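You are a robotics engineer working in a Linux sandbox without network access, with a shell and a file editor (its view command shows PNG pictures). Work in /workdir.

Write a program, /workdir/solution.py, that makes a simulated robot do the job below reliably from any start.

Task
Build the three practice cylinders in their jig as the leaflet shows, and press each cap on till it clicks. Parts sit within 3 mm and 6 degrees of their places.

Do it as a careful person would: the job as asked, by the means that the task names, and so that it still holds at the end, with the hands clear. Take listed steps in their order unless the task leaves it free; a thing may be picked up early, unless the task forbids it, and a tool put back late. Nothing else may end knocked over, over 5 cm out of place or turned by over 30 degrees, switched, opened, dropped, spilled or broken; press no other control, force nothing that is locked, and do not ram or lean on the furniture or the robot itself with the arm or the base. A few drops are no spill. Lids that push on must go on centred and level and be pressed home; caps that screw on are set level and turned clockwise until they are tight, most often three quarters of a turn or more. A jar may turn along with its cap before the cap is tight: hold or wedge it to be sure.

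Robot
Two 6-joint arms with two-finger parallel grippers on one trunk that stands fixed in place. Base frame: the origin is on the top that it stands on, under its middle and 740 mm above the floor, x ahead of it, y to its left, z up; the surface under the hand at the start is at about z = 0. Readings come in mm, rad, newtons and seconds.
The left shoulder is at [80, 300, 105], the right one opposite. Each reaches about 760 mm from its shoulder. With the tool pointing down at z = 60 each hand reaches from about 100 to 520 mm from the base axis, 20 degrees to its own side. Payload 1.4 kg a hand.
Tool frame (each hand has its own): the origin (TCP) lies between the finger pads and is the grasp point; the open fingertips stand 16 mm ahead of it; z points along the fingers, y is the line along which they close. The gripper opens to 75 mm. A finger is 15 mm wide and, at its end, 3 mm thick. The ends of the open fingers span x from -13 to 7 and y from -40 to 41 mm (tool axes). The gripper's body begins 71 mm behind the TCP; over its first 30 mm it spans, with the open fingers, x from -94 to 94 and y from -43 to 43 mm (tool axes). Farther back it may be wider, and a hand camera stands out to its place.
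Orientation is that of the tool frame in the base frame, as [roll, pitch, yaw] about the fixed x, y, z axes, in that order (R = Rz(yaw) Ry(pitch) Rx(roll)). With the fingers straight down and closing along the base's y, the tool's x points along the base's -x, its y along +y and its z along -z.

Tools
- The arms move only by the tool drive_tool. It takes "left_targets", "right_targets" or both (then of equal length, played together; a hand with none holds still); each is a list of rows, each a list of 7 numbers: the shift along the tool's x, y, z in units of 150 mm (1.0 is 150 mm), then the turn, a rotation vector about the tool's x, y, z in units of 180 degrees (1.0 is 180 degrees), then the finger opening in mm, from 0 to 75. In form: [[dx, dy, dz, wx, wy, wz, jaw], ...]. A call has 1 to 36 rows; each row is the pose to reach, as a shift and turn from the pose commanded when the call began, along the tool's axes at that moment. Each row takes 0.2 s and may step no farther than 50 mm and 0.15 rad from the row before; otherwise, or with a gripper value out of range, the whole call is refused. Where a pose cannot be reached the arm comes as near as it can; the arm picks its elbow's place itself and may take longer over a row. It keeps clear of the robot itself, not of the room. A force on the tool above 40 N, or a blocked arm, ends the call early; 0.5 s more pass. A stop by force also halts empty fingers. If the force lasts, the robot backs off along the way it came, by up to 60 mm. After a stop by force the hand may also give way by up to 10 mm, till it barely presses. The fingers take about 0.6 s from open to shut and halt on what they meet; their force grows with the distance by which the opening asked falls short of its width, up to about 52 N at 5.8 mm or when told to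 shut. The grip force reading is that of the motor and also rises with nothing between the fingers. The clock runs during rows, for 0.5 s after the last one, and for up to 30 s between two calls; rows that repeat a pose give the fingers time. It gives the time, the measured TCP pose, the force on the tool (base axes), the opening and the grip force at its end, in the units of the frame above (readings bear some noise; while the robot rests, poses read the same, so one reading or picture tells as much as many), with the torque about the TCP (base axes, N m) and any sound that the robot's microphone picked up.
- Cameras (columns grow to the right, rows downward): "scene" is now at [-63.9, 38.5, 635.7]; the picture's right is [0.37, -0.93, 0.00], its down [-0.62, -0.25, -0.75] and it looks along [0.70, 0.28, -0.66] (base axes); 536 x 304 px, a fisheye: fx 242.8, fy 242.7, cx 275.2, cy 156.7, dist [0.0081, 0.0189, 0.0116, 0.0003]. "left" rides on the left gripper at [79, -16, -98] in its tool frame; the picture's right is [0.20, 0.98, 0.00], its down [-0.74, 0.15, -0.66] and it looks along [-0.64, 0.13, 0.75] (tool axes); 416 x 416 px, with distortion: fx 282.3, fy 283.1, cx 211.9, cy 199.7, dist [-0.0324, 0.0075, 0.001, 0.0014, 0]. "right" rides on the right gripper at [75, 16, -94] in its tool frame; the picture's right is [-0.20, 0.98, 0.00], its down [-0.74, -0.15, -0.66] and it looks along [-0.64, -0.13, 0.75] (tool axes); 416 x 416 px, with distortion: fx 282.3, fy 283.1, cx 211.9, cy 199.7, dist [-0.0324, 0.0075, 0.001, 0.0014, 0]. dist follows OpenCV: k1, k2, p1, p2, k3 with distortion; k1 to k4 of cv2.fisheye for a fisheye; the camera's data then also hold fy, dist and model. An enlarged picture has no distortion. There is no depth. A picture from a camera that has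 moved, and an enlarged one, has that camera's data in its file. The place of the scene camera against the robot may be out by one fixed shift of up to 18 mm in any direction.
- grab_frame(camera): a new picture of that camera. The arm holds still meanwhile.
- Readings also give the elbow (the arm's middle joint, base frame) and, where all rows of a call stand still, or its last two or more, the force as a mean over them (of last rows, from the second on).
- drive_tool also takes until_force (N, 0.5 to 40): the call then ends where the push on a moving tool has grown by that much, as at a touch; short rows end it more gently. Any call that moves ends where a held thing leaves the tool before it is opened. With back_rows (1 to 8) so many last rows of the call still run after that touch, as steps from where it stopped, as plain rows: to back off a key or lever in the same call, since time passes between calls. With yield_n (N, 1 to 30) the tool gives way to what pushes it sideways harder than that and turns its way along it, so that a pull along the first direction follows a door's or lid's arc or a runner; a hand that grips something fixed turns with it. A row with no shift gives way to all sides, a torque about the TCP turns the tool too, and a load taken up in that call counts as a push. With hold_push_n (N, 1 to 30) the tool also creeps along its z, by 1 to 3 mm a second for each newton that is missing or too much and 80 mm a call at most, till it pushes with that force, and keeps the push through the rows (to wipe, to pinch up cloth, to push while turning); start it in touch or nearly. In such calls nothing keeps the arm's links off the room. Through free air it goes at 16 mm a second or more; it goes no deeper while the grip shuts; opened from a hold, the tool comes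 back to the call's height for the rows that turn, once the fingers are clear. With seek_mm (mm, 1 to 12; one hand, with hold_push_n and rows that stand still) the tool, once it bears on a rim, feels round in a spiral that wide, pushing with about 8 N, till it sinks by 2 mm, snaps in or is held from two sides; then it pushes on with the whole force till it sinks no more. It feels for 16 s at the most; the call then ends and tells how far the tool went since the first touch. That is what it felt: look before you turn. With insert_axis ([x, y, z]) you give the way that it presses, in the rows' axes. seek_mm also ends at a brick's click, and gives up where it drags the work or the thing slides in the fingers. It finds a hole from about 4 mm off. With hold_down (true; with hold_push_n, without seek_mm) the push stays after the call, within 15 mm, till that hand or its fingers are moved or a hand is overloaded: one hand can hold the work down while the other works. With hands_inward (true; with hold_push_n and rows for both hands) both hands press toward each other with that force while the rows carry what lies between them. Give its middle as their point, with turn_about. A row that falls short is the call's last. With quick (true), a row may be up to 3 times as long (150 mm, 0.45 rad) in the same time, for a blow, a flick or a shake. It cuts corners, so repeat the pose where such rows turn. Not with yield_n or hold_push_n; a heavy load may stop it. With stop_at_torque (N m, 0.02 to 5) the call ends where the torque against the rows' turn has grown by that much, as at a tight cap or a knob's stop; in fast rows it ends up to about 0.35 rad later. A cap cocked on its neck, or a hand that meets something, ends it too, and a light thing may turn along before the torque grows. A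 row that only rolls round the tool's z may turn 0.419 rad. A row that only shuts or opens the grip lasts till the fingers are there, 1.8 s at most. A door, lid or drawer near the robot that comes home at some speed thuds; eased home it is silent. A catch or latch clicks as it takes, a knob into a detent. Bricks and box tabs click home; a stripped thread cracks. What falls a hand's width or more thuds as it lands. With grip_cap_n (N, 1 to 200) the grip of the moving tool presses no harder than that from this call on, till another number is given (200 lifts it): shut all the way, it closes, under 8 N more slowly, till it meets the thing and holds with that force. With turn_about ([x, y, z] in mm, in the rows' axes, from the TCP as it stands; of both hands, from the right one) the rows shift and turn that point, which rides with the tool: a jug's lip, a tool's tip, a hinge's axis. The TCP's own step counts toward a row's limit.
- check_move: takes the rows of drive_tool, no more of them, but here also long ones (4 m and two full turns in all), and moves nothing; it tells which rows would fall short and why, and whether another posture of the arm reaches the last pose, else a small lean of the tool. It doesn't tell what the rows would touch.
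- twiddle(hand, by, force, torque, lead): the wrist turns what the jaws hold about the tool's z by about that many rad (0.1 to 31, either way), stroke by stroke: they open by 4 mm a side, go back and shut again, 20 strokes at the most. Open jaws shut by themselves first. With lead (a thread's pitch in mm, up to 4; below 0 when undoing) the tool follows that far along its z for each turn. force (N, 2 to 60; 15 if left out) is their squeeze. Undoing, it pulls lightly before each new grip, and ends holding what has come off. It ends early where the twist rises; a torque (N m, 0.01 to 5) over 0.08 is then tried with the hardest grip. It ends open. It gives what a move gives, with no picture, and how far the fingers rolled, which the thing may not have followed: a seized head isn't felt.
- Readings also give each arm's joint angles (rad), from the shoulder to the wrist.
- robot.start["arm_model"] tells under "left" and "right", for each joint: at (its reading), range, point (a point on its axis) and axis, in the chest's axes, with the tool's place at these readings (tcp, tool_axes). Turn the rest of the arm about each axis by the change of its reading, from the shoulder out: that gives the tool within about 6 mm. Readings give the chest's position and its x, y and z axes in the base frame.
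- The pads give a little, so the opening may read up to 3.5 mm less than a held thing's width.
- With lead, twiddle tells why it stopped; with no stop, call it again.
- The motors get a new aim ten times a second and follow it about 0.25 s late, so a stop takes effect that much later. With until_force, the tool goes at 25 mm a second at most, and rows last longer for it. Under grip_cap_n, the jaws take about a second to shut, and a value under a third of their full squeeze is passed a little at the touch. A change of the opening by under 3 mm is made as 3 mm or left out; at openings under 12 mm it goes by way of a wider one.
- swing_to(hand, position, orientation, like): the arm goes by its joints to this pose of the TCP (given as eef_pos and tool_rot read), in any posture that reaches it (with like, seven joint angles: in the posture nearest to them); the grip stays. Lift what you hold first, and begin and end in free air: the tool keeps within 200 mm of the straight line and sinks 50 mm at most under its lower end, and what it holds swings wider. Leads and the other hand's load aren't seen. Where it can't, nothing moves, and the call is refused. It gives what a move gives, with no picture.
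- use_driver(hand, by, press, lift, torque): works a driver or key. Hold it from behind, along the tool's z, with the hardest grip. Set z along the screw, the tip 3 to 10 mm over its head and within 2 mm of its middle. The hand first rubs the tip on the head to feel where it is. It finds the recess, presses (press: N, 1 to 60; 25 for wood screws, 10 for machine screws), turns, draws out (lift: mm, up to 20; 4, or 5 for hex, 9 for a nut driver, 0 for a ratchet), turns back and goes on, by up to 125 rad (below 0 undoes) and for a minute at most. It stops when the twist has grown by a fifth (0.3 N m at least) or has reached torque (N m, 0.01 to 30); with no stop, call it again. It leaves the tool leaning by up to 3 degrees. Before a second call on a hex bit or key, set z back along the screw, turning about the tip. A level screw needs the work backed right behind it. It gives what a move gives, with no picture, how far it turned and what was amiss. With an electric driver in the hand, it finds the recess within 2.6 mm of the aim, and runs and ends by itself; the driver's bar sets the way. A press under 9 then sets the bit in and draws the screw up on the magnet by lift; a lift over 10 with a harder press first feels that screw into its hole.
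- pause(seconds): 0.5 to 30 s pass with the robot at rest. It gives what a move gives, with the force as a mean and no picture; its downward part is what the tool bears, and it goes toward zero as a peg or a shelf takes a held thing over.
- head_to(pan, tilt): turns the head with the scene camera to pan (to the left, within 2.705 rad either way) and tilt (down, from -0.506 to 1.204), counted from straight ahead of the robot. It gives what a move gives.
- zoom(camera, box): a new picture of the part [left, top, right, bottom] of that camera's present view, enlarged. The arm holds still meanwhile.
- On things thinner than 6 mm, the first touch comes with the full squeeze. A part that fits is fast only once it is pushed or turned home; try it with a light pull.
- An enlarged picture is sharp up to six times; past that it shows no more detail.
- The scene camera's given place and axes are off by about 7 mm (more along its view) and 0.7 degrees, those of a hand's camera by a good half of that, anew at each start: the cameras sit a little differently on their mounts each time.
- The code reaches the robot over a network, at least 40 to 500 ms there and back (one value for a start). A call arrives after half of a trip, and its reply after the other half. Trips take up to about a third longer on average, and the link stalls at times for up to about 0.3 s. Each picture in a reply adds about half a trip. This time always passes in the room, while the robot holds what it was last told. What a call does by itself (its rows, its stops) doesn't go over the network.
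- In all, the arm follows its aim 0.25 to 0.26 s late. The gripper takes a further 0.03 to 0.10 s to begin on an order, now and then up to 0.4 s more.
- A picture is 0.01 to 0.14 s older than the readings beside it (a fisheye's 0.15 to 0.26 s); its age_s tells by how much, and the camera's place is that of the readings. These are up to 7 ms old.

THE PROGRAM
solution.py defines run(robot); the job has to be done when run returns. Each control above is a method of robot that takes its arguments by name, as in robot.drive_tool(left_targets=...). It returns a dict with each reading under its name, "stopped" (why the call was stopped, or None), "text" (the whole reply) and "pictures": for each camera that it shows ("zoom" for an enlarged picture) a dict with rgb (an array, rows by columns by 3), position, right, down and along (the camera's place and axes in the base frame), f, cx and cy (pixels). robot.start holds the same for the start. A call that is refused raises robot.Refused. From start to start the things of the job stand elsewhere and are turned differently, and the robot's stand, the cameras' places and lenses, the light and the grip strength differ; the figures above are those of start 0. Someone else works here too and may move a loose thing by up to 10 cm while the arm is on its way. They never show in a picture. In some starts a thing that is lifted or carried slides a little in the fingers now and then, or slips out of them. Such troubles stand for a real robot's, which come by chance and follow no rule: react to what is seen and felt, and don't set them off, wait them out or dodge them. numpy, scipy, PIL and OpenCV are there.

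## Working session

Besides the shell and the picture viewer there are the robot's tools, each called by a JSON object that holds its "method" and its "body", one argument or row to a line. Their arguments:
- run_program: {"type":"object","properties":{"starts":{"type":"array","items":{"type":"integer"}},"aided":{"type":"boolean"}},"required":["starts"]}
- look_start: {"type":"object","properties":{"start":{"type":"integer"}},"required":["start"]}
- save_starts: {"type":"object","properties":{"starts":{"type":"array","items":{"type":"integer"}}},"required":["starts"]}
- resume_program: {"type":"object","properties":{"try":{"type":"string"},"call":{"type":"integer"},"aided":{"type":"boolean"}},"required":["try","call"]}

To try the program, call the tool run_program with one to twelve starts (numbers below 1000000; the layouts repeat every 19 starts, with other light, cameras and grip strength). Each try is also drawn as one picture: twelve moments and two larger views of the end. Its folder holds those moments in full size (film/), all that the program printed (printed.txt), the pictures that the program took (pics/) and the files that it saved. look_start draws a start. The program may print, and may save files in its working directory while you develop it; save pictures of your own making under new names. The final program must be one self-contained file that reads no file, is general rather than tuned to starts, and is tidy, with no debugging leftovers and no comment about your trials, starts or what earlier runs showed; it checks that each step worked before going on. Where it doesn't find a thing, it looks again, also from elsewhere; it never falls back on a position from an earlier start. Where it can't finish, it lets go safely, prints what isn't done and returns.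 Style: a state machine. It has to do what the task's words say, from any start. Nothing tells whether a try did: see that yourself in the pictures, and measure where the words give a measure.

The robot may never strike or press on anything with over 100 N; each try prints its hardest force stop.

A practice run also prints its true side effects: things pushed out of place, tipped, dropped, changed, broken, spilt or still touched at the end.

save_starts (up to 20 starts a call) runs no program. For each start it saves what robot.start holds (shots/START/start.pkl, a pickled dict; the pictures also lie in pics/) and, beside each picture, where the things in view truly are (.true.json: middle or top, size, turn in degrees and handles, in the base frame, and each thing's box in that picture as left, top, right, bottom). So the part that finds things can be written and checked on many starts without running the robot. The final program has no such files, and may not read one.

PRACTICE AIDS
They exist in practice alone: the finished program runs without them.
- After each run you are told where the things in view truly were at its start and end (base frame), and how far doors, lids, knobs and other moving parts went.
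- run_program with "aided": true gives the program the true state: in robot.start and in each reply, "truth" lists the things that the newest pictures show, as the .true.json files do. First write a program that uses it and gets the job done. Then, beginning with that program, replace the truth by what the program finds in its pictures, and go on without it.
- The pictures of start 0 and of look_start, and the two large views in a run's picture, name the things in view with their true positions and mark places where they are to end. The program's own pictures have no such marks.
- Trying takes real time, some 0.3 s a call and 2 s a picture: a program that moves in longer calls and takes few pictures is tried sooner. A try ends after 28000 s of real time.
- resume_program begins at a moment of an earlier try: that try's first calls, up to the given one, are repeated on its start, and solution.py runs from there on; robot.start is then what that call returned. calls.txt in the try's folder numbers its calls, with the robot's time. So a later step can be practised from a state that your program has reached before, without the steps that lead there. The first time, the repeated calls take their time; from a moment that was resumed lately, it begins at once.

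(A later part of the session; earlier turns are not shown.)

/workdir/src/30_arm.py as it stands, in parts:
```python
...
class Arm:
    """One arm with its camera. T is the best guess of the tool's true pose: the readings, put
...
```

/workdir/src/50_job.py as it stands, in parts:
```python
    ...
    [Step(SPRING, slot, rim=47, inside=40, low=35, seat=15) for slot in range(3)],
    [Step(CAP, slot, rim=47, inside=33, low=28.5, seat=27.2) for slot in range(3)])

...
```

```bash
cd /workdir && cat src/40_plan.py dbg.py build.sh; ls runs/018_start48 runs/018_start66; grep -n -i "snap\|heard" runs/018_start*/notes.txt | cut -c1-220
```

```text
# ---------------------------------------------------------------- choosing how to hold a part

CLEAR_Z = 62.0          # nothing that belongs to the job stands higher than this
BENCH_DEPTH = 560.0     # leaflets may stand beyond this x
PICK_MARGIN, PUT_MARGIN = 18.0, 8.0     # how much wider than a part the fingers open
PRESS_OPENING = 22.0    # the fingertips then bear on a cap and clear the rod
RELAY_COST = 7.0        # a way that costs more is weighed against one by a spot on the table
LEANS = np.array([-30, -20, -10, 0, 5, 10, 15, 20, 25, 30, 35, 40, 50]) * DEG


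@dataclass
class Stance:
    """How the hand stands at an upright part; back draws the fingertips back from its middle."""
    yaw: float
    lean: float
    back: float = 0.0
    cost: float = 0.0

    def at(self, shape, place):
        """The tool's pose that holds the part whose foot is at place."""
        R = tool_rotation(self.yaw, self.lean)
        position = place - R @ (0.5 + 4 * np.sin(self.lean) - self.back, 0, 14)
        position[2] = place[2] + shape.grip_z - (Fingers.TIP @ R[2]).min()
        return pose(R, position)

    def touching(self, point):
        """The tool's pose that has the fingertips' lowest edge on both sides of this point."""
        R = tool_rotation(self.yaw, self.lean)
        return pose(R, point - R @ (0.4 + 5.6 * np.tanh(self.lean / 0.1), 0, 16))


@cache
def hand_points(opening):
    """Points over the fingers, the gripper's body and the camera, in the tool's frame."""
    fingers = Fingers(opening)
    tip, knee, root = (np.array(c, float) for c in (fingers.TIP, fingers.KNEE, fingers.ROOT))
    levels = [tip + s * (knee - tip) for s in (0, 0.25, 0.5, 0.75)]
    levels += [knee + s * (root - knee) for s in (0, 0.2, 0.4, 0.6, 0.8, 1)]
    finger = np.vstack([c[:2] + s * (c[2:] - c[:2]) for c in levels for s in np.linspace(0, 1, 5)])
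    body = [(x, y, z) for x in (-94, -50, 15) for y in (-43, 0, 43) for z in (-71, -101)]
    camera = [(x, y, z) for x, z in ((68, -82), (96, -88), (96, -120)) for y in (-36, 0, 36)]
    return np.vstack([*fingers.both(finger), body, camera])


def robot_gap(arm, T, links):
    """How far the hand stays from its own upper arm, the two bases and the head's pole."""
    balls = np.array([(85, 20 * np.sign(arm.mount[1, 3]), -143, 25), (-2, 37, -18, 19),
                      (-2, -37, -18, 19), (-10, 47, -64, 26), (-10, -47, -64, 26)])
    centres, base = carry(T, balls[:, :3]), arm.linkage.axis
    other_base = base * (1, -1, 1)
    gaps = [norm(links[2:, :2], axis=1).min() - 90]
    for start, end, radius in ((links[0], links[1], 40), (base, base + 140 * UP, 45),
                               (other_base, other_base + 140 * UP, 80), (0 * UP, 700 * UP, 35)):
        along = np.clip((centres - start) @ (end - start) / norm(end - start) ** 2, 0, 1)
        gaps += list(norm(centres - start - np.outer(along, end - start), axis=1)
                     - balls[:, 3] - radius)
    return min(gaps)


class Site:
    """A place where an arm may work on a part, with the things around it."""

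    def __init__(self, arm, shape, place, margin, things):
        self.arm, self.shape, self.place = arm, shape, place
        self.hand = hand_points(shape.grip_width + margin)
        self.near = [(other, inv(T)) for other, T in things
                     if not isinstance(other, Round) or norm((T[:3, 3] - place)[:2]) < 160]

    def cost(self, stance):
        """What speaks against this stance, and how near the hand then comes to a thing."""
        arm, shape, T = self.arm, self.shape, stance.at(self.shape, self.place)
        room, links = arm.linkage.posture(arm.as_read(T))
        if room < 0.04:
            return np.inf, np.inf
        room = min(room, arm.linkage.posture(arm.as_read(shift(z=CLEAR_Z - self.place[2]) @ T))[0])
        points, own = carry(T, self.hand), robot_gap(arm, arm.as_read(T), links)
        if room < 0.04 or own < -2:
            return np.inf, np.inf
        gap = min([other.gaps(carry(back, points)).min() for other, back in self.near]
                  + [points[-27:, 2].min() - 15])
        if gap < 1.0:
            return np.inf, gap
        eye = carry(shift(z=15) @ T, arm.mount[:3, 3])
        marks = self.place + ring(shape.radius, shape.height / 2, 6)[:, :3]
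        hidden = np.zeros(len(marks), bool)
        for other, back in self.near:
            if isinstance(other, Round):
                hidden |= other.hides(carry(back, marks), carry(back, eye), 1.0)
        return (30 * max(0.16 - room, 0) + 0.02 * max(28 - own, 0) ** 2 + 0.15 * max(9 - gap, 0) ** 2
                + 0.06 * max(points[:, 0].max() - BENCH_DEPTH, 0) + 8 * hidden.mean()
                + 0.3 * stance.back), gap

    def stances(self, lean, facing, favourite, weight):
        """The possible stances with this lean, the best first. Their headings go round in steps
        from facing, and weight tells how much the favourite heading is preferred."""
        found = []
        for yaw in facing + np.arange(24) * 15 * DEG:
            for back in (0.0, 3.0):
                stance = Stance(favourite + wrap(yaw - favourite), lean, back)
                cost, gap = self.cost(stance)
                stance.cost = cost + weight * (stance.yaw - favourite) ** 2
                found += [stance] if np.isfinite(cost) else []
                if gap > 4 or self.place[2] > 0:
                    break
        return sorted(found, key=lambda stance: stance.cost)


def table_ways(arm, shape, place, things, facing):
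    """For each lean, the stances for taking a part from the table or leaving it there."""
    site = Site(arm, shape, place, PICK_MARGIN, things)
    return [site.stances(lean, facing, arm.linkage.bearing(place), 0.5) for lean in LEANS]


def jig_ways(arm, shape, place, things, facing):
    """The same for putting it into the jig, whose labels are best seen when facing it."""
    site = Site(arm, shape, place, PUT_MARGIN, things)
    return [site.stances(lean, facing, facing, 2.0) if -DEG < lean < 28 * DEG else []
            for lean in LEANS]


@dataclass
class Grasp:
    """One way for an arm to take a part from one place to another: by the first of these stances
    at either end."""
    arm: Arm = None
    picks: list = ()
    puts: list = ()

    @property
    def pick(self):
        return self.picks[0]

    @property
    def put(self):
        return self.puts[0]

    @property
    def cost(self):
        if not (self.picks and self.puts):
            return np.inf
        return self.pick.cost + self.put.cost + 12 * (self.pick.lean - 8 * DEG) ** 2


def best_grasp(pick_ways, put_ways):
    """The best arm and lean, from the ways that each arm has at the two places."""
    return min((Grasp(arm, picks, puts) for arm in pick_ways
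                for picks, puts in zip(pick_ways[arm], put_ways[arm])),
               key=lambda grasp: grasp.cost)




# ---- development logging
import pickle,time,traceback
np.set_printoptions(precision=1,suppress=True,linewidth=200)
LOG=[];NOTE=[];JOB=[None]
def note(*a):
    j=JOB[0];NOTE.append(f"[{max(x.reply.get('time_s',0) for x in j.arms):.0f}] "+' '.join(f'{x:.2f}' if isinstance(x,(float,np.floating)) else str(x) for x in a))
def rec(tag,view,items,others=()):
    if not hasattr(view,'idx'):
        view.idx=len(LOG);LOG.append([tag,cv2.imencode('.jpg',view.rgb.astype(np.uint8),[1,97])[1].tobytes(),view.f,view.centre,view.camera,cv2.imencode('.png',view.covered)[1].tobytes(),[],[(s.name,T) for s,T in others]])
    LOG[view.idx][6]+=[(s.name,T) for s,T in items];return view.idx
def _wrap(name):
    f=globals()[name]
    def g(*a,**k):
        r=f(*a,**k);who=traceback.extract_stack(limit=3)[-2].name
        if name=='locate':
            i=rec(who,a[0],[(COIL if a[1] is SPRING else a[1],r.T)],a[5] if len(a)>5 else ());note(' locate',who,f'#{i}',a[1].name,'sup',r.support,'cl',closeness(a[0],COIL if a[1] is SPRING else a[1],r.T,a[5] if len(a)>5 else ()),r.seen,'d',r.T[:3,3]-a[2][:3,3],'tilt',r.T[:2,2]/DEG,colour_of(a[0],a[1],r.T))
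        elif name=='find_parts':
            for v in a[0]: i=rec(who,v,[(p.shape,p.T) for p in r])
            note(' parts',who,f'#{i}',[(p.shape.name,*p.place[:2].round().astype(int).tolist(),round(float(p.merit),2)) for p in r][:16])
        elif who=='sight_jig':
            i=rec('jig',a[0][0],[(a[1],r.T)],a[6] if len(a)>6 else ());note('  fit',f'#{i}',a[1].name,'sup',r.support,r.seen,'d',r.T[:3,3]-a[2][:3,3])
        return r
    globals()[name]=g
for _n in ('locate','find_parts','fit'): _wrap(_n)
def _state(name):
    f=getattr(Job,name)
    def g(self,*a,**k):
        if name not in('sight_jig','hover'): note(name.upper())
        try: r=f(self,*a,**k)
        except Exception as e: note('!!',name,repr(e));raise
        if name in('choose','approach') and r.__name__ in('rehearse','grasp'): p=self.plan;note('=====' if name=='choose' else ' restance',self.step,self.part.place[:2],p.arm.side,np.array([p.pick.lean,p.pick.yaw,p.put.yaw])/DEG,p.pick.back,'cost',float(p.cost),'spot',self.spot)
        if name=='sight_jig' and self.held is not None: note('  foot',carry(inv(self.jig),self.foot())-(0,JIG.POCKETS[self.step.slot],0),'tilt',(self.arm.T@self.held)[:2,2]/DEG,'F',self.arm.force,'steady',r,'off',self.arm.offset)
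        return r
    g.__name__=name;setattr(Job,name,g)
for _n in [n for n in 'prepare take_bearings rehearse survey sweep choose approach grasp carry set_down align insert press release check put_aside let_go finish sight_jig right_part'.split() if hasattr(Job,n)]: _state(_n)
_drive=Arm.drive
def drive(self,poses,jaw=None,**g):
    r=_drive(self,poses,jaw,**g);rp=self.reply
    ex=[l for l in rp['text'].split('\n') if l and not l.startswith(('left_','right_','time_s','chest','head pan','left joints','right joints'))]
    who=[f.name for f in traceback.extract_stack(limit=5)[:-1] if f.name not in('g','run','drive')]
    note('   mv','/'.join(who[-2:]),len(poses),'err',(self.T-poses[-1])[:3,3],'F',self.force,'w',self.width,(rp['stopped'] or '')[:110],[x for x in ex if x!=rp['stopped']] or '');return r
Arm.drive=drive
_fb=Arm.first_blocked
def fb(self,*g):
    r=_fb(self,*g)
    if r is not None: note('  blocked',r)
    return r
Arm.first_blocked=fb
def run(robot):
    JOB[0]=Job(robot);t0=time.process_time()
    try: JOB[0].run()
    finally:
        pickle.dump(LOG,open('log.pkl','wb'));open('notes.txt','w').write('\n'.join(NOTE)+'\n');print('cpu',round(time.process_time()-t0))
#!/bin/bash
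# ./build.sh [extra files]: concatenate sources (+ experiments) into solution.py
cd /workdir; cat src/[0-8]*.py "$@" > solution.py; python3 -m py_compile solution.py && wc -l solution.py
runs/018_start48:
calls.txt
film
film.png
log.pkl
notes.txt
pics
printed.txt
solution.py

runs/018_start66:
calls.txt
film
film.png
log.pkl
notes.txt
pics
printed.txt
solution.py
runs/018_start46/notes.txt:478:[445]    mv press 3 err [-0.3  0.   1.7] F [ 1.   1.1 19.2] w 22.00  ['heard: snap']
runs/018_start46/notes.txt:531:[488]    mv press 3 err [-0.4  0.3  1.5] F [-0.7  0.3 16.2] w 22.00  ['heard: snap']
runs/018_start46/notes.txt:585:[533]    mv press 3 err [-0.1  0.   1.7] F [-2.1 -0.3 17.7] w 22.00  ['heard: snap']
runs/018_start48/notes.txt:518:[519]    mv release/grip 1 err [-0.7 -0.5 -1.3] F [0.9 0.8 1.3] w 47.70  ['heard: snap']
runs/018_start48/notes.txt:566:[561]    mv press 3 err [-0.1  0.4  1.9] F [ 0.  -0.2 18. ] w 22.40  ['heard: snap']
runs/018_start48/notes.txt:620:[609]    mv press 3 err [-0.2 -0.1  1.9] F [ 0.3  0.8 18.2] w 21.80  ['heard: snap']
runs/018_start54/notes.txt:454:[352]    mv press 3 err [-0.4 -0.4  1.4] F [ 1.2  0.8 16.1] w 21.60  ['heard: snap']
runs/018_start54/notes.txt:498:[385]    mv release/grip 1 err [ 0.1  0.5 -1.3] F [-1.4  1.4  0.4] w 48.00  ['heard: snap']
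runs/018_start54/notes.txt:551:[423]    mv press 3 err [0.1 0.3 1.7] F [-1.   0.7 16.8] w 21.60  ['heard: snap']
runs/018_start66/notes.txt:432:[314]    mv release/grip 1 err [-0.3  0.  -0.2] F [-0.3  0.4  0.8] w 48.60  ['heard: snap']
runs/018_start66/notes.txt:487:[356]    mv press 3 err [-0.4  0.1  1.3] F [ 1.2  0.2 17.8] w 22.30  ['heard: snap']
runs/018_start66/notes.txt:543:[402]    mv press 3 err [0.  0.  1.4] F [ 0.4  0.1 18.4] w 22.30  ['heard: snap']
```

```bash
cd /workdir && sed -n 505,570p runs/018_start48/notes.txt | cut -c1-190; echo; sed -n 425,440p runs/018_start66/notes.txt | cut -c1-190; echo; sed -n 490,506p runs/018_start54/notes.txt | cut -c1-190; tail -30 runs/018_start48/printed.txt
```

```text
[511]   fit #135 jig sup 0.97 258 d [ 0.7 -0.3 -0.4]
[511]   fit #135 cap sup 1.00 77 d [-0.2 -0.1 -0.1]
[511]   foot [-2.7  0.6 53.1] tilt [-0.1  0.2] F [2.8 1.9 1.3] steady True off [-2.8 10.8 -1. ]
[513]    mv hover/move 4 err [ 0.6 -1.1  0.8] F [-0.7  0.1  0.7] w 38.70  
[513]   fit #136 jig sup 0.98 272 d [-0.2 -0.4 -0.3]
[513]   fit #136 cap sup 1.00 77 d [-0.2 -0.1 -0.1]
[513]   foot [ 0.8 -0.6 52.1] tilt [-0.3 -0.1] F [-0.7  0.1  0.7] steady True off [-2.8 10.4 -1.3]
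[513] INSERT
[517]    mv insert/lower 13 err [0.7 0.1 1.2] F [0.2 1.7 3.1] w 38.70  
[517]   fit #137 jig sup 0.97 266 d [-0.4  0.8  0.2]
[517]   fit #137 cap sup 0.81 77 d [-0.2 -0.1 -0.1]
[517]   foot [ 1.5 -1.  28.5] tilt [-0.4 -0.3] F [0.2 1.7 3.1] steady True off [-3.2 11.2 -1.1]
[517] RELEASE
[519]    mv release/grip 1 err [-0.7 -0.5 -1.3] F [0.9 0.8 1.3] w 47.70  ['heard: snap']
[520]    mv release/move 3 err [-0.8  0.5 -2.9] F [ 0.1 -0.5 -1.7] w 47.70  
[520] CHECK
[522]    mv check/move 1 err [0.6 0.4 1.4] F [-1.1 -1.1 -0.8] w 74.60  
[522]   fit #138 jig sup 0.96 281 d [-0.5  0.7  0.2]
[522]  locate is_at #139 cap sup 0.99 cl 0.73 104 d [ 1.4 -0.8  1.4] tilt [-0.1 -0.3] blue
[522] CHOOSE
[522] ===== cap of the silver cylinder [ 194.9 -258.4] right [ 10.  -15.2  -0.2] 0.00 cost 0.17 spot None
[522] REHEARSE
[522] APPROACH
[527]    mv approach/move 7 err [ 0.5  0.2 -4.1] F [1.2 1.  1.1] w 74.60  
[527]  parts approach #140 [('cap', 195, -258, 0.67), ('small piston', 304, -522, 0.23)]
[531]    mv approach/move 1 err [-2.  -0.1  2.5] F [-0.2  1.3  1.6] w 57.60  
[531]  restance cap of the silver cylinder [ 194.9 -258.4] right [ 10.  -15.2  -0.2] 0.00 cost 0.01 spot None
[531] GRASP
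[531]  locate grasp #141 cap sup 0.98 cl 0.68 117 d [0.  0.3 1.1] tilt [-0.2  0.6] blue
[533]    mv grasp/move 4 err [0.7 0.4 2.3] F [ 0.2 -1.1  1.4] w 57.60  
[533]  locate grasp #142 cap sup 0.99 cl 0.68 117 d [-0.2  0.6  0.1] tilt [0.1 0. ] blue
[536]    mv grasp/lower 4 err [0.8 0.6 0.4] F [0.1 1.2 2.2] w 57.60  
[538]    mv grasp/grip 1 err [ 0.4 -1.  -0.8] F [-0.5 -0.4 -0.6] w 38.40  
[538] CARRY
[539]    mv carry/move 4 err [-0.7  2.5  0.7] F [-0.9 -0.9 -2. ] w 38.40  
[541]    mv carry/move 6 err [ 0.8 -1.2 -2. ] F [-3.7 -1.7 -1.5] w 38.40  
[541]  locate measure_held #143 cap sup 0.99 cl 0.84 86 d [0.  0.8 1.4] tilt [ 0. -0.] blue
[541] ALIGN
[541]   fit #144 jig sup 0.97 151 d [-0.7  1.4 -0.3]
[541]   fit #144 cap sup 0.99 80 d [-0.2 -0.1 -0.1]
[541]   foot [ 2.1 -0.7 62. ] tilt [-0.5  0.3] F [-3.7 -1.7 -1.5] steady True off [-3.4 12.4 -2. ]
[544]    mv hover/move 4 err [-0.5 -1.8  1.8] F [0.2 0.3 0.8] w 38.40  
[544]   fit #145 jig sup 0.96 174 d [ 0.3 -1.   0.4]
[544]   fit #145 cap sup 0.99 80 d [-0.2 -0.1 -0.1]
[544]   foot [-0.4 -0.7 52.5] tilt [0.1 0.1] F [0.2 0.3 0.8] steady True off [-3.5 11.3 -1.7]
[544] INSERT
[548]    mv insert/lower 13 err [0.5 0.4 0.8] F [-1.5 -0.5  6.9] w 38.40  
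[548]   fit #146 jig sup 0.96 182 d [-0.7  0.8  0.2]
[548]   fit #146 cap sup 0.91 81 d [-0.2 -0.  -0.1]
[548]   foot [ 1.  -0.6 28.3] tilt [0.5 0.2] F [-1.5 -0.5  6.9] steady True off [-4.4 11.9 -1.7]
[548] RELEASE
[550]    mv release/grip 1 err [ 0.1 -0.3 -2. ] F [-2.9 -2.3 -0.6] w 48.60  
[551]    mv release/move 3 err [-0.6 -0.7  0.1] F [ 0.3  0.4 -2.6] w 48.60  
[551] CHECK
[553]    mv check/move 1 err [-0.2 -0.4  0.3] F [2.4 1.3 1.4] w 74.60  
[553]   fit #147 jig sup 0.96 177 d [ 0.6 -1.  -0.1]
[553]  locate is_at #148 cap sup 0.98 cl 0.66 104 d [ 0.5 -0.4  1.7] tilt [ 0.1 -0.1] blue
[553] PRESS
[556]    mv press/move 1 err [-0.5  0.1  1.1] F [-0.8  0.9  1.8] w 22.40  
[558]    mv press/lower 7 err [-0.4  0.6  2. ] F [ 0.8 -1.1  6.6] w 22.40  
[559]    mv press 3 err [ 0.  -0.5  1.9] F [ 1.9  0.5 16.4] w 22.40  
[561]    mv press 3 err [-0.1  0.4  1.9] F [ 0.  -0.2 18. ] w 22.40  ['heard: snap']
[562]    mv press 3 err [ 2.5  0.3 -7. ] F [-4.1 -1.5 -1.3] w 22.40  
[563]    mv press/move 2 err [ 0.2  1.1 -1.7] F [ 0.2 -0.1 -2.2] w 22.40  
[563] CHECK
[565]    mv check/move 1 err [-0.4 -0.3  0.7] F [-0.4 -0.4 -2. ] w 74.60  

[309]   foot [-1.  -0.1 49.7] tilt [-0.1 -0.1] F [0.1 0.8 0.8] steady True off [-9.6 -4.9 -1.8]
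[309] INSERT
[313]    mv insert/lower 12 err [1.5 0.5 0.3] F [-0.6  0.7  2.8] w 38.90  
[313]   fit #106 jig sup 0.88 194 d [0.4 0.8 0.1]
[313]   fit #106 cap sup 0.84 81 d [-0.1 -0.1 -0.2]
[313]   foot [ 1.2 -0.3 27.9] tilt [ 0.3 -0.3] F [-0.6  0.7  2.8] steady True off [-10.   -4.   -1.8]
[313] RELEASE
[314]    mv release/grip 1 err [-0.3  0.  -0.2] F [-0.3  0.4  0.8] w 48.60  ['heard: snap']
[315]    mv release/move 2 err [ 0.3 -1.  -2.8] F [ 0.1 -0.3 -2.5] w 48.60  
[315] CHECK
[316]    mv check/move 1 err [ 0.4 -0.1  0.9] F [ 0.3  0.7 -1.6] w 74.90  
[316]   fit #107 jig sup 0.93 205 d [-0.8 -1.   0.2]
[316]  locate is_at #108 cap sup 0.98 cl 0.75 104 d [ 0.6 -0.4  1.5] tilt [-0.1  0.4] blue
[316] CHOOSE
[316] ===== cap of the silver cylinder [367.7 -59.3] right [10.  44.9 -0.1] 0.00 cost 0.02 spot None
[316] REHEARSE

[381]   fit #119 cap sup 0.99 79 d [-0.1 -0.1 -0. ]
[381]   foot [ 0.2 -0.1 51.3] tilt [ 0.  -0.1] F [ 0.5 -0.5  0.6] steady True off [ 4.5 -9.  -0.2]
[381] INSERT
[384]    mv insert/lower 12 err [0.1 0.2 0.8] F [-0.8  0.8  2.8] w 37.90  
[384]   fit #120 jig sup 0.99 268 d [-0.2  0.5 -0.1]
[384]   fit #120 cap sup 0.92 79 d [-0.  -0.1 -0.1]
[384]   foot [ 0.5 -0.3 28.4] tilt [ 0. -0.] F [-0.8  0.8  2.8] steady True off [ 4.2 -8.6 -0.3]
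[384] RELEASE
[385]    mv release/grip 1 err [ 0.1  0.5 -1.3] F [-1.4  1.4  0.4] w 48.00  ['heard: snap']
[386]    mv release/move 3 err [ 0.4  0.3 -2.2] F [-0.2  0.1 -1.9] w 48.00  
[386] CHECK
[388]    mv check/move 1 err [ 0.4 -0.3  0.2] F [-1.   0.6 -1.1] w 74.90  
[388]   fit #121 jig sup 0.96 270 d [0.7 0.5 0.3]
[388]  locate is_at #122 cap sup 0.98 cl 0.71 102 d [ 0.5 -0.2  1.1] tilt [-0.2  0.1] blue
[388] CHOOSE
[388] ===== cap of the black cylinder [250.9  -0.1] left [ 10.  -14.9   0.1] 0.00 cost 0.29 spot None
[388] REHEARSE
Done: red housing of the red cylinder
Done: black housing of the black cylinder
Trouble in 'carry': the left arm stopped: stopped in row 4 (left hand): the held thing left the tool; the commanded pose is now the measured one
Done: silver housing of the silver cylinder
Done: small piston of the black cylinder
Done: large piston of the silver cylinder
Done: large piston of the red cylinder
Done: spring of the silver cylinder
Trouble in 'grasp': the spring does not show plainly
Done: spring of the red cylinder
Done: spring of the black cylinder
Done: cap of the red cylinder
Done: cap of the silver cylinder
Done: cap of the black cylinder
cpu 112
```

```bash
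cd /workdir && for r in runs/018_* ; do grep -E "is_at #[0-9]+ cap|snap|PRESS" $r/notes.txt | sed -E 's/.*is_at (#[0-9]+) cap sup ([0-9.]+).* d (\[[^]]*\]).*/\1 \3/; s/.*mv ([a-z\/]+) .*snap.*/SNAP(\1)/; s/.*PRESS/P/' | tr '\n' ' '; echo; done; sed -n 290,310p runs/018_start48/calls.txt | cut -c1-150
```

```text
#113 [ 0.8 -0.5  1.4] P SNAP(press) #115 [0.9 0.1 0.4] #125 [ 0.5 -0.3  1.6] P SNAP(press) #127 [ 0.7 -0.   0.4] #137 [ 0.9 -0.3  1.5] P SNAP(press) #139 [1.8 0.4 0.4] 
SNAP(release/grip) #139 [ 1.4 -0.8  1.4] #148 [ 0.5 -0.4  1.7] P SNAP(press) #150 [ 0.7 -0.2  0.4] #160 [1.5 0.6 1.3] P SNAP(press) #162 [1.6 0.7 0. ] 
#110 [ 1.1 -0.3  1.5] P SNAP(press) #112 [ 0.8 -0.   0.2] SNAP(release/grip) #122 [ 0.5 -0.2  1.1] #132 [ 0.8 -0.6  1.3] P SNAP(press) #134 [ 0.9 -0.4  0.2] 
SNAP(release/grip) #108 [ 0.6 -0.4  1.5] #118 [ 0.5 -0.6  1.7] P SNAP(press) #120 [ 0.9 -0.2  0.4] #130 [0.3 0.1 1.9] P SNAP(press) #132 [ 1.3 -0.4  0.5] 
290 441.4 s zoom
291 445.7 s drive_tool
292 446.0 s check_move
293 450.7 s drive_tool
294 451.0 s zoom
295 452.6 s check_move
296 454.1 s drive_tool
297 454.4 s zoom
298 457.2 s drive_tool
299 457.6 s zoom
300 460.3 s drive_tool
301 461.5 s drive_tool
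302 463.1 s drive_tool
303 465.6 s drive_tool
304 465.9 s zoom
305 466.7 s zoom
306 468.8 s drive_tool
307 469.2 s zoom
308 471.1 s drive_tool
309 471.4 s zoom
310 473.2 s drive_tool
```

```bash
cd /workdir && grep -n -E " 51[789]\.| 52[0-3]\." runs/018_start48/calls.txt; cat > exp.py <<'EOF'


def run(robot):
    arm = Arm(robot, "left")
    for side in ("left", "right"):
        print(side, robot.start[side + "_eef_pos"], robot.start[side + "_grip_width"])
    print(robot.start["text"][-600:])
    print([ (t.get("name"), t) for t in robot.start.get("truth", []) if "cap" in str(t.get("name"))])
EOF
grep -n "=====" runs/018_start48/notes.txt | tail -4 | cut -c1-160
```

```text
340:340 517.2 s drive_tool
341:341 517.6 s zoom
342:342 519.0 s drive_tool
343:343 520.5 s drive_tool
344:344 521.7 s drive_tool
345:345 522.0 s zoom
346:346 522.6 s zoom
432:[440] ===== spring of the black cylinder [442.8 -27.2] left [ 20.  -45.2  -0.2] 0.00 cost 0.53 spot None
482:[484] ===== cap of the red cylinder [ 455.9 -240.6] right [10.  14.8 -0.2] 0.00 cost 0.02 spot None
525:[522] ===== cap of the silver cylinder [ 194.9 -258.4] right [ 10.  -15.2  -0.2] 0.00 cost 0.17 spot None
574:[565] ===== cap of the black cylinder [ 485.4 -367.4] right [15.  -0.2 -0.2] 0.00 cost 0.19 spot None
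```

```bash
cd /workdir && cat > exp.py <<'EOF'


def run(robot):
    st = robot.start
    rot = Rotation.from_euler("xyz", st["right_tool_rot"]).as_matrix()
    down = rot.T @ np.array([0, 0, -1.0])
    def go(zs, jaw, **k):
        r = robot.drive_tool(right_targets=[[*(down * z / 150), 0, 0, 0, jaw] for z in zs], **k)
        t = robot.zoom(camera="right", box=[0, 0, 416, 416])
        caps = [(x["name"], x.get("middle", x)) for x in t.get("truth", []) if "cap" in x["name"]]
        print(np.round(r["right_eef_pos"], 1), r["right_wrist_force"], [l for l in r["text"].split("\n") if "heard" in l], caps[:3] if jaw else '')
        return r
    go([0], 22)
    r = go(np.arange(1, 16) * 2.0, 22, until_force=6)
    for k in range(14):
        r = go([0.7, 1.4], 22)
        if r["right_wrist_force"][2] > 32: break
    go([-5, -10, -20, -30], 22)
EOF
./build.sh exp.py
```

```text
1616 solution.py
```

{"method": "resume_program", "body": {
  "try": "018_start48",
  "call": 343,
  "aided": true
}}

```text
start 48: the program ran to its end; ended at 552 s after 34 calls; force stops 0; side effects: none; picture: runs/019_start48/film.png
truly, at the start (base frame, mm): cylinder housing middle [253.0, 3.0, 13.0], turned 66.0 degrees; small piston middle [418.0, 246.0, 19.0], turned 143.0 degrees; cylinder housing middle [96.0, 131.0, 13.0], turned 58.0 degrees; large piston middle [259.0, 130.0, 19.0], turned -48.0 degrees; cylinder housing middle [362.0, 161.0, 13.0], turned 137.0 degrees; large piston middle [409.0, -133.0, 19.0], turned 65.0 degrees; cylinder cap middle [479.0, -352.0, 7.0], turned -31.0 degrees; cylinder cap middle [191.0, -246.0, 7.0], turned -159.0 degrees; cylinder cap middle [451.0, -226.0, 7.0], turned 13.0 degrees; blanking block middle [370.0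, -486.0, 14.0], turned -90.0 degrees; cylinder leaflet middle [649.0, -151.0, 133.0], turned -93.0 degrees; seal plate middle [280.0, -596.0, 12.0], turned -90.0 degrees; solenoid valve middle [370.0, -660.0, 26.0], turned -90.0 degrees; seal plate middle [280.0, -652.0, 12.0], turned -90.0 degrees
truly, at the end (base frame, mm): cylinder housing middle [333.0, -20.0, 19.0], turned 37.0 degrees; small piston middle [332.0, -20.0, 28.0], turned 158.0 degrees; piston spring middle [333.0, -161.0, 21.0], turned -116.0 degrees; cylinder housing middle [333.0, -90.0, 19.0], turned -48.0 degrees; large piston middle [333.0, -90.0, 28.0], turned -107.0 degrees; piston spring middle [333.0, -20.0, 21.0], turned 77.0 degrees; cylinder housing middle [333.0, -161.0, 19.0], turned 24.0 degrees; large piston middle [333.0, -160.0, 28.0], turned 35.0 degrees; cylinder cap middle [479.0, -352.0, 7.0], turned -31.0 degrees; cylinder cap middle [191.0, -246.0, 7.0], turned -159.0 degrees; cylinder cap middle [333.0, -90.0, 36.0], turned -2.0 degrees; cylinder leaflet middle [649.0, -151.0, 133.0], turned -93.0 degrees
 {'name': 'cylinder cap', 'centre': [479.0, -352.0, 7.0], 'size': [40.0, 40.0, 13.0], 'yaw': -31.0, 'tilt': 0, 'foot_top_z': [0.0, 14.0]}), ('cylinder cap', {'name': 'cylinder cap', 'centre': [191.0, -246.0, 7.0], 'size': [40.0, 40.0, 13.0], 'yaw': -159.0, 'tilt': 0, 'foot_top_z': [0.0, 14.0]}), ('cylinder cap', {'name': 'cylinder cap', 'centre': [333.0, -90.0, 35.0], 'size': [40.0, 40.0, 13.0], 'yaw': -2.0, 'tilt': 1, 'foot_top_z': [28.0, 42.0]})]
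[330.2 -93.1  53.8] [-0.9, -1.8, 25.8] [] [('cylinder cap', {'name': 'cylinder cap', 'centre': [479.0, -352.0, 7.0], 'size': [40.0, 40.0, 13.0], 'yaw': -31.0, 'tilt': 0, 'foot_top_z': [0.0, 14.0]}), ('cylinder cap', {'name': 'cylinder cap', 'centre': [191.0, -246.0, 7.0], 'size': [40.0, 40.0, 13.0], 'yaw': -159.0, 'tilt': 0, 'foot_top_z': [0.0, 14.0]}), ('cylinder cap', {'name': 'cylinder cap', 'centre': [333.0, -90.0, 35.0], 'size': [40.0, 40.0, 13.0], 'yaw': -2.0, 'tilt': 0, 'foot_top_z': [28.0, 42.0]})]
[329.6 -93.6  52.4] [-1.0, -1.0, 26.6] [] [('cylinder cap', {'name': 'cylinder cap', 'centre': [479.0, -352.0, 7.0], 'size': [40.0, 40.0, 13.0], 'yaw': -31.0, 'tilt': 0, 'foot_top_z': [0.0, 14.0]}), ('cylinder cap', {'name': 'cylinder cap', 'centre': [191.0, -246.0, 7.0], 'size': [40.0, 40.0, 13.0], 'yaw': -159.0, 'tilt': 0, 'foot_top_z': [0.0, 14.0]}), ('cylinder cap', {'name': 'cylinder cap', 'centre': [333.0, -90.0, 35.0], 'size': [40.0, 40.0, 13.0], 'yaw': -2.0, 'tilt': 1, 'foot_top_z': [28.0, 42.0]})]
[329.1 -93.   51.3] [0.0, -1.2, 30.0] [] [('cylinder cap', {'name': 'cylinder cap', 'centre': [479.0, -352.0, 7.0], 'size': [40.0, 40.0, 13.0], 'yaw': -31.0, 'tilt': 0, 'foot_top_z': [0.0, 14.0]}), ('cylinder cap', {'name': 'cylinder cap', 'centre': [191.0, -246.0, 7.0], 'size': [40.0, 40.0, 13.0], 'yaw': -159.0, 'tilt': 0, 'foot_top_z': [0.0, 14.0]}), ('cylinder cap', {'name': 'cylinder cap', 'centre': [333.0, -90.0, 35.0], 'size': [40.0, 40.0, 13.0], 'yaw': -2.0, 'tilt': 1, 'foot_top_z': [28.0, 42.0]})]
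[333.1 -90.2  70. ] [-2.1, -1.8, -0.7] [] [('cylinder cap', {'name': 'cylinder cap', 'centre': [479.0, -352.0, 7.0], 'size': [40.0, 40.0, 13.0], 'yaw': -31.0, 'tilt': 0, 'foot_top_z': [0.0, 14.0]}), ('cylinder cap', {'name': 'cylinder cap', 'centre': [191.0, -246.0, 7.0], 'size': [40.0, 40.0, 13.0], 'yaw': -159.0, 'tilt': 0, 'foot_top_z': [0.0, 14.0]}), ('cylinder cap', {'name': 'cylinder cap', 'centre': [333.0, -90.0, 36.0], 'size': [40.0, 40.0, 13.0], 'yaw': -2.0, 'tilt': 0, 'foot_top_z': [29.0, 42.0]})]
```

```bash
cd /workdir && sed -E "s/\[\('cylinder cap'.*\[333.0, (-?[0-9.]+), ([0-9.]+)\].*'tilt': ([0-9]+).*'foot_top_z': (\[[^]]*\]).*/z \2 tilt \3 \4/" runs/019_start48/printed.txt | cut -c1-140
```

```text
[331.8 -92.1  71.1] [-0.9, -0.7, -2.2] [] z 36.0 tilt 0 [29.0, 42.0]
[331.4 -92.1  59.4] [1.0, 0.0, 1.9] [] z 36.0 tilt 0 [29.0, 42.0]
[331.8 -92.4  59.3] [-2.2, -1.1, 1.6] [] z 36.0 tilt 0 [29.0, 42.0]
[331.7 -92.4  59.1] [-0.1, -0.6, 3.3] [] z 36.0 tilt 0 [29.0, 42.0]
[331.3 -91.8  58.6] [-1.7, -1.2, 5.9] [] z 35.0 tilt 0 [29.0, 42.0]
[331.3 -92.   58.2] [2.2, 1.1, 9.8] [] z 35.0 tilt 0 [29.0, 42.0]
[331.1 -92.   57.8] [0.5, 0.3, 11.3] [] z 35.0 tilt 0 [29.0, 42.0]
[331.2 -92.4  57.4] [1.5, 1.7, 15.2] [] z 35.0 tilt 0 [28.0, 42.0]
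[331.4 -93.   57.3] [1.6, 1.0, 18.0] [] z 35.0 tilt 0 [28.0, 42.0]
[331.4 -93.   57. ] [0.6, 0.6, 19.6] [] z 35.0 tilt 0 [28.0, 42.0]
[331.5 -92.8  56.3] [0.4, 0.2, 23.2] [] z 35.0 tilt 1 [28.0, 42.0]
[330.7 -92.4  55.9] [0.0, -0.4, 24.5] [] z 35.0 tilt 1 [28.0, 42.0]
[330.4 -93.1  55.1] [-0.2, -0.1, 25.1] [] z 35.0 tilt 1 [28.0, 42.0]
[330.2 -93.1  53.8] [-0.9, -1.8, 25.8] [] z 35.0 tilt 0 [28.0, 42.0]
[329.6 -93.6  52.4] [-1.0, -1.0, 26.6] [] z 35.0 tilt 1 [28.0, 42.0]
[329.1 -93.   51.3] [0.0, -1.2, 30.0] [] z 35.0 tilt 1 [28.0, 42.0]
[333.1 -90.2  70. ] [-2.1, -1.8, -0.7] [] z 36.0 tilt 0 [29.0, 42.0]
```

```bash
cd /workdir && cat > exp.py <<'EOF'


def run(robot):
    st = robot.start
    rot = Rotation.from_euler("xyz", st["right_tool_rot"]).as_matrix()
    down = rot.T @ np.array([0, 0, -1.0])
    def go(zs, jaw, **k):
        r = robot.drive_tool(right_targets=[[*(down * z / 150), 0, 0, 0, jaw] for z in zs], **k)
        t = robot.zoom(camera="right", box=[0, 0, 416, 416])
        caps = [(x["name"][-7:], x["centre"][2], x["tilt"], x["foot_top_z"]) for x in t.get("truth", []) if abs(x["centre"][0] - 333) < 9 and abs(x["centre"][1] + 90) < 9]
        print(np.round(r["right_eef_pos"], 1), r["right_wrist_force"], r["right_grip_width"], [l for l in r["text"].split("\n") if "heard" in l], caps)
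        return r
    r = go([0], 56)
    r = go(np.linspace(0, r["right_eef_pos"][2] - 51, 8)[1:], 56, until_force=6)
    go([0], 0)
    for k in range(6):
        r = go([-1, -2], 0)
    for k in range(8):
        r = go([1, 2], 0)
        if r["right_wrist_force"][2] > 25: break
    go([0], 56)
    go([-5, -10, -20, -30], 56)
EOF
./build.sh exp.py
```

```text
1620 solution.py
```

{"method": "resume_program", "body": {
  "try": "018_start48",
  "call": 343,
  "aided": true
}}

```text
start 48: the program ran to its end; ended at 555 s after 38 calls; force stops 0; side effects: none; picture: runs/020_start48/film.png
truly, at the start (base frame, mm): cylinder housing middle [253.0, 3.0, 13.0], turned 66.0 degrees; small piston middle [418.0, 246.0, 19.0], turned 143.0 degrees; cylinder housing middle [96.0, 131.0, 13.0], turned 58.0 degrees; large piston middle [259.0, 130.0, 19.0], turned -48.0 degrees; cylinder housing middle [362.0, 161.0, 13.0], turned 137.0 degrees; large piston middle [409.0, -133.0, 19.0], turned 65.0 degrees; cylinder cap middle [479.0, -352.0, 7.0], turned -31.0 degrees; cylinder cap middle [191.0, -246.0, 7.0], turned -159.0 degrees; cylinder cap middle [451.0, -226.0, 7.0], turned 13.0 degrees; blanking block middle [370.0, -486.0, 14.0], turned -90.0 degrees; cylinder leaflet middle [649.0, -151.0, 133.0], turned -93.0 degrees; seal plate middle [280.0, -596.0, 12.0], turned -90.0 degrees; solenoid valve middle [370.0, -660.0, 26.0], turned -90.0 degrees; seal plate middle [280.0, -652.0, 12.0], turned -90.0 degrees
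truly, at the end (base frame, mm): cylinder housing middle [333.0, -20.0, 19.0], turned 37.0 degrees; small piston middle [332.0, -20.0, 28.0], turned 158.0 degrees; piston spring middle [333.0, -161.0, 21.0], turned -116.0 degrees; cylinder housing middle [333.0, -90.0, 19.0], turned -48.0 degrees; large piston middle [333.0, -91.0, 28.0], turned -107.0 degrees; piston spring middle [333.0, -20.0, 21.0], turned 77.0 degrees; cylinder housing middle [333.0, -161.0, 19.0], turned 24.0 degrees; large piston middle [333.0, -160.0, 28.0], turned 35.0 degrees; cylinder cap middle [479.0, -352.0, 7.0], turned -31.0 degrees; cylinder cap middle [191.0, -246.0, 7.0], turned -159.0 degrees; cylinder cap middle [333.0, -91.0, 36.0], turned -2.0 degrees; cylinder leaflet middle [649.0, -151.0, 133.0], turned -93.0 degrees
, ('der cap', 36.0, 1, [29.0, 43.0])]
[331.9 -91.7  53.3] [-1.3, -0.5, -2.2] 38.7 [] [('housing', 20.0, 1, [7.0, 33.0]), (' piston', 29.0, 1, [10.0, 48.0]), ('der cap', 37.0, 1, [30.0, 44.0])]
[332.3 -91.8  55.3] [-2.5, -1.9, -2.3] 38.7 [] [('housing', 22.0, 1, [9.0, 36.0]), (' piston', 31.0, 1, [12.0, 51.0]), ('der cap', 39.0, 1, [32.0, 46.0])]
[332.4 -92.   57.8] [-1.3, -1.0, -1.7] 38.7 [] [('housing', 24.0, 1, [11.0, 38.0]), (' piston', 33.0, 1, [14.0, 53.0]), ('der cap', 41.0, 1, [34.0, 48.0])]
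[332.  -92.1  58.9] [0.5, -0.1, -3.1] 38.7 [] [('housing', 26.0, 1, [13.0, 39.0]), (' piston', 35.0, 1, [16.0, 54.0]), ('der cap', 42.0, 1, [35.0, 49.0])]
[332.4 -92.2  61.1] [-0.4, -0.2, -2.7] 38.7 [] [('housing', 28.0, 1, [15.0, 41.0]), (' piston', 37.0, 1, [18.0, 56.0]), ('der cap', 44.0, 1, [37.0, 51.0])]
[332.4 -92.6  64.4] [0.6, -0.4, -3.5] 38.7 [] [('housing', 31.0, 1, [18.0, 44.0]), (' piston', 40.0, 1, [21.0, 59.0]), ('der cap', 48.0, 1, [41.0, 55.0])]
[332.4 -92.7  64. ] [-0.8, -0.7, -0.5] 38.7 [] [('housing', 31.0, 1, [18.0, 44.0]), (' piston', 40.0, 1, [21.0, 59.0]), ('der cap', 48.0, 1, [41.0, 54.0])]
[331.6 -93.1  61.3] [2.2, 2.0, 0.8] 38.7 [] [('housing', 28.0, 1, [15.0, 42.0]), (' piston', 37.0, 1, [18.0, 56.0]), ('der cap', 45.0, 1, [38.0, 52.0])]
[331.9 -92.6  61. ] [-0.3, 0.1, 1.2] 38.7 [] [('housing', 28.0, 1, [15.0, 41.0]), (' piston', 37.0, 1, [18.0, 56.0]), ('der cap', 45.0, 1, [38.0, 52.0])]
[331.5 -93.2  58.2] [0.6, 0.1, 0.2] 38.7 [] [('housing', 25.0, 1, [12.0, 39.0]), (' piston', 34.0, 1, [15.0, 53.0]), ('der cap', 42.0, 1, [35.0, 49.0])]
[331.9 -92.6  56.1] [-0.8, 0.2, 1.4] 38.7 [] [('housing', 23.0, 1, [10.0, 37.0]), (' piston', 32.0, 1, [13.0, 51.0]), ('der cap', 40.0, 1, [33.0, 47.0])]
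[331.7 -92.4  53. ] [0.4, 1.3, 0.4] 38.7 [] [('housing', 20.0, 1, [7.0, 34.0]), (' piston', 29.0, 1, [10.0, 48.0]), ('der cap', 37.0, 1, [30.0, 44.0])]
[331.9 -92.3  51.8] [-0.4, -0.4, 2.5] 38.7 [] [('housing', 19.0, 1, [6.0, 33.0]), (' piston', 28.0, 1, [9.0, 47.0]), ('der cap', 36.0, 1, [29.0, 43.0])]
[331.4 -91.8  51.3] [0.8, 0.5, 6.3] 38.7 [] [('housing', 19.0, 1, [6.0, 32.0]), (' piston', 28.0, 1, [9.0, 47.0]), ('der cap', 36.0, 1, [28.0, 43.0])]
[331.1 -91.7  50.1] [1.2, -0.2, 1.3] 55.7 [] [('housing', 19.0, 0, [6.0, 32.0]), (' piston', 28.0, 0, [9.0, 47.0]), ('der cap', 36.0, 0, [29.0, 42.0])]
[331.9 -92.4  76.6] [1.3, 1.1, -1.0] 55.7 [] [('housing', 19.0, 0, [6.0, 32.0]), (' piston', 28.0, 0, [9.0, 47.0]), ('der cap', 36.0, 0, [29.0, 42.0])]
```

```bash
cd /workdir && cut -c1-220 runs/020_start48/printed.txt
```

```text
[331.8 -92.1  71.1] [-0.9, -0.8, -2.2] 55.7 [] [('housing', 19.0, 0, [6.0, 32.0]), (' piston', 28.0, 0, [9.0, 47.0]), ('der cap', 36.0, 0, [29.0, 42.0])]
[331.4 -92.6  52.5] [0.1, -0.3, 2.7] 55.7 [] [('housing', 19.0, 0, [6.0, 32.0]), (' piston', 28.0, 0, [9.0, 47.0]), ('der cap', 36.0, 0, [29.0, 42.0])]
[331.8 -92.   51.9] [0.0, 1.0, 2.2] 38.7 [] [('housing', 19.0, 1, [6.0, 32.0]), (' piston', 28.0, 1, [9.0, 47.0]), ('der cap', 36.0, 1, [29.0, 43.0])]
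[331.9 -91.7  53.3] [-1.3, -0.5, -2.2] 38.7 [] [('housing', 20.0, 1, [7.0, 33.0]), (' piston', 29.0, 1, [10.0, 48.0]), ('der cap', 37.0, 1, [30.0, 44.0])]
[332.3 -91.8  55.3] [-2.5, -1.9, -2.3] 38.7 [] [('housing', 22.0, 1, [9.0, 36.0]), (' piston', 31.0, 1, [12.0, 51.0]), ('der cap', 39.0, 1, [32.0, 46.0])]
[332.4 -92.   57.8] [-1.3, -1.0, -1.7] 38.7 [] [('housing', 24.0, 1, [11.0, 38.0]), (' piston', 33.0, 1, [14.0, 53.0]), ('der cap', 41.0, 1, [34.0, 48.0])]
[332.  -92.1  58.9] [0.5, -0.1, -3.1] 38.7 [] [('housing', 26.0, 1, [13.0, 39.0]), (' piston', 35.0, 1, [16.0, 54.0]), ('der cap', 42.0, 1, [35.0, 49.0])]
[332.4 -92.2  61.1] [-0.4, -0.2, -2.7] 38.7 [] [('housing', 28.0, 1, [15.0, 41.0]), (' piston', 37.0, 1, [18.0, 56.0]), ('der cap', 44.0, 1, [37.0, 51.0])]
[332.4 -92.6  64.4] [0.6, -0.4, -3.5] 38.7 [] [('housing', 31.0, 1, [18.0, 44.0]), (' piston', 40.0, 1, [21.0, 59.0]), ('der cap', 48.0, 1, [41.0, 55.0])]
[332.4 -92.7  64. ] [-0.8, -0.7, -0.5] 38.7 [] [('housing', 31.0, 1, [18.0, 44.0]), (' piston', 40.0, 1, [21.0, 59.0]), ('der cap', 48.0, 1, [41.0, 54.0])]
[331.6 -93.1  61.3] [2.2, 2.0, 0.8] 38.7 [] [('housing', 28.0, 1, [15.0, 42.0]), (' piston', 37.0, 1, [18.0, 56.0]), ('der cap', 45.0, 1, [38.0, 52.0])]
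[331.9 -92.6  61. ] [-0.3, 0.1, 1.2] 38.7 [] [('housing', 28.0, 1, [15.0, 41.0]), (' piston', 37.0, 1, [18.0, 56.0]), ('der cap', 45.0, 1, [38.0, 52.0])]
[331.5 -93.2  58.2] [0.6, 0.1, 0.2] 38.7 [] [('housing', 25.0, 1, [12.0, 39.0]), (' piston', 34.0, 1, [15.0, 53.0]), ('der cap', 42.0, 1, [35.0, 49.0])]
[331.9 -92.6  56.1] [-0.8, 0.2, 1.4] 38.7 [] [('housing', 23.0, 1, [10.0, 37.0]), (' piston', 32.0, 1, [13.0, 51.0]), ('der cap', 40.0, 1, [33.0, 47.0])]
[331.7 -92.4  53. ] [0.4, 1.3, 0.4] 38.7 [] [('housing', 20.0, 1, [7.0, 34.0]), (' piston', 29.0, 1, [10.0, 48.0]), ('der cap', 37.0, 1, [30.0, 44.0])]
[331.9 -92.3  51.8] [-0.4, -0.4, 2.5] 38.7 [] [('housing', 19.0, 1, [6.0, 33.0]), (' piston', 28.0, 1, [9.0, 47.0]), ('der cap', 36.0, 1, [29.0, 43.0])]
[331.4 -91.8  51.3] [0.8, 0.5, 6.3] 38.7 [] [('housing', 19.0, 1, [6.0, 32.0]), (' piston', 28.0, 1, [9.0, 47.0]), ('der cap', 36.0, 1, [28.0, 43.0])]
[331.1 -91.7  50.1] [1.2, -0.2, 1.3] 55.7 [] [('housing', 19.0, 0, [6.0, 32.0]), (' piston', 28.0, 0, [9.0, 47.0]), ('der cap', 36.0, 0, [29.0, 42.0])]
[331.9 -92.4  76.6] [1.3, 1.1, -1.0] 55.7 [] [('housing', 19.0, 0, [6.0, 32.0]), (' piston', 28.0, 0, [9.0, 47.0]), ('der cap', 36.0, 0, [29.0, 42.0])]
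```

```bash
cd /workdir && sed -i 's/\[Step(CAP, slot, rim=47, inside=33, low=28.5, seat=27.2)/[Step(CAP, slot, rim=47, inside=36, low=32, seat=27.2)/' src/50_job.py && ./build.sh dbg.py
```

```text
1653 solution.py
```

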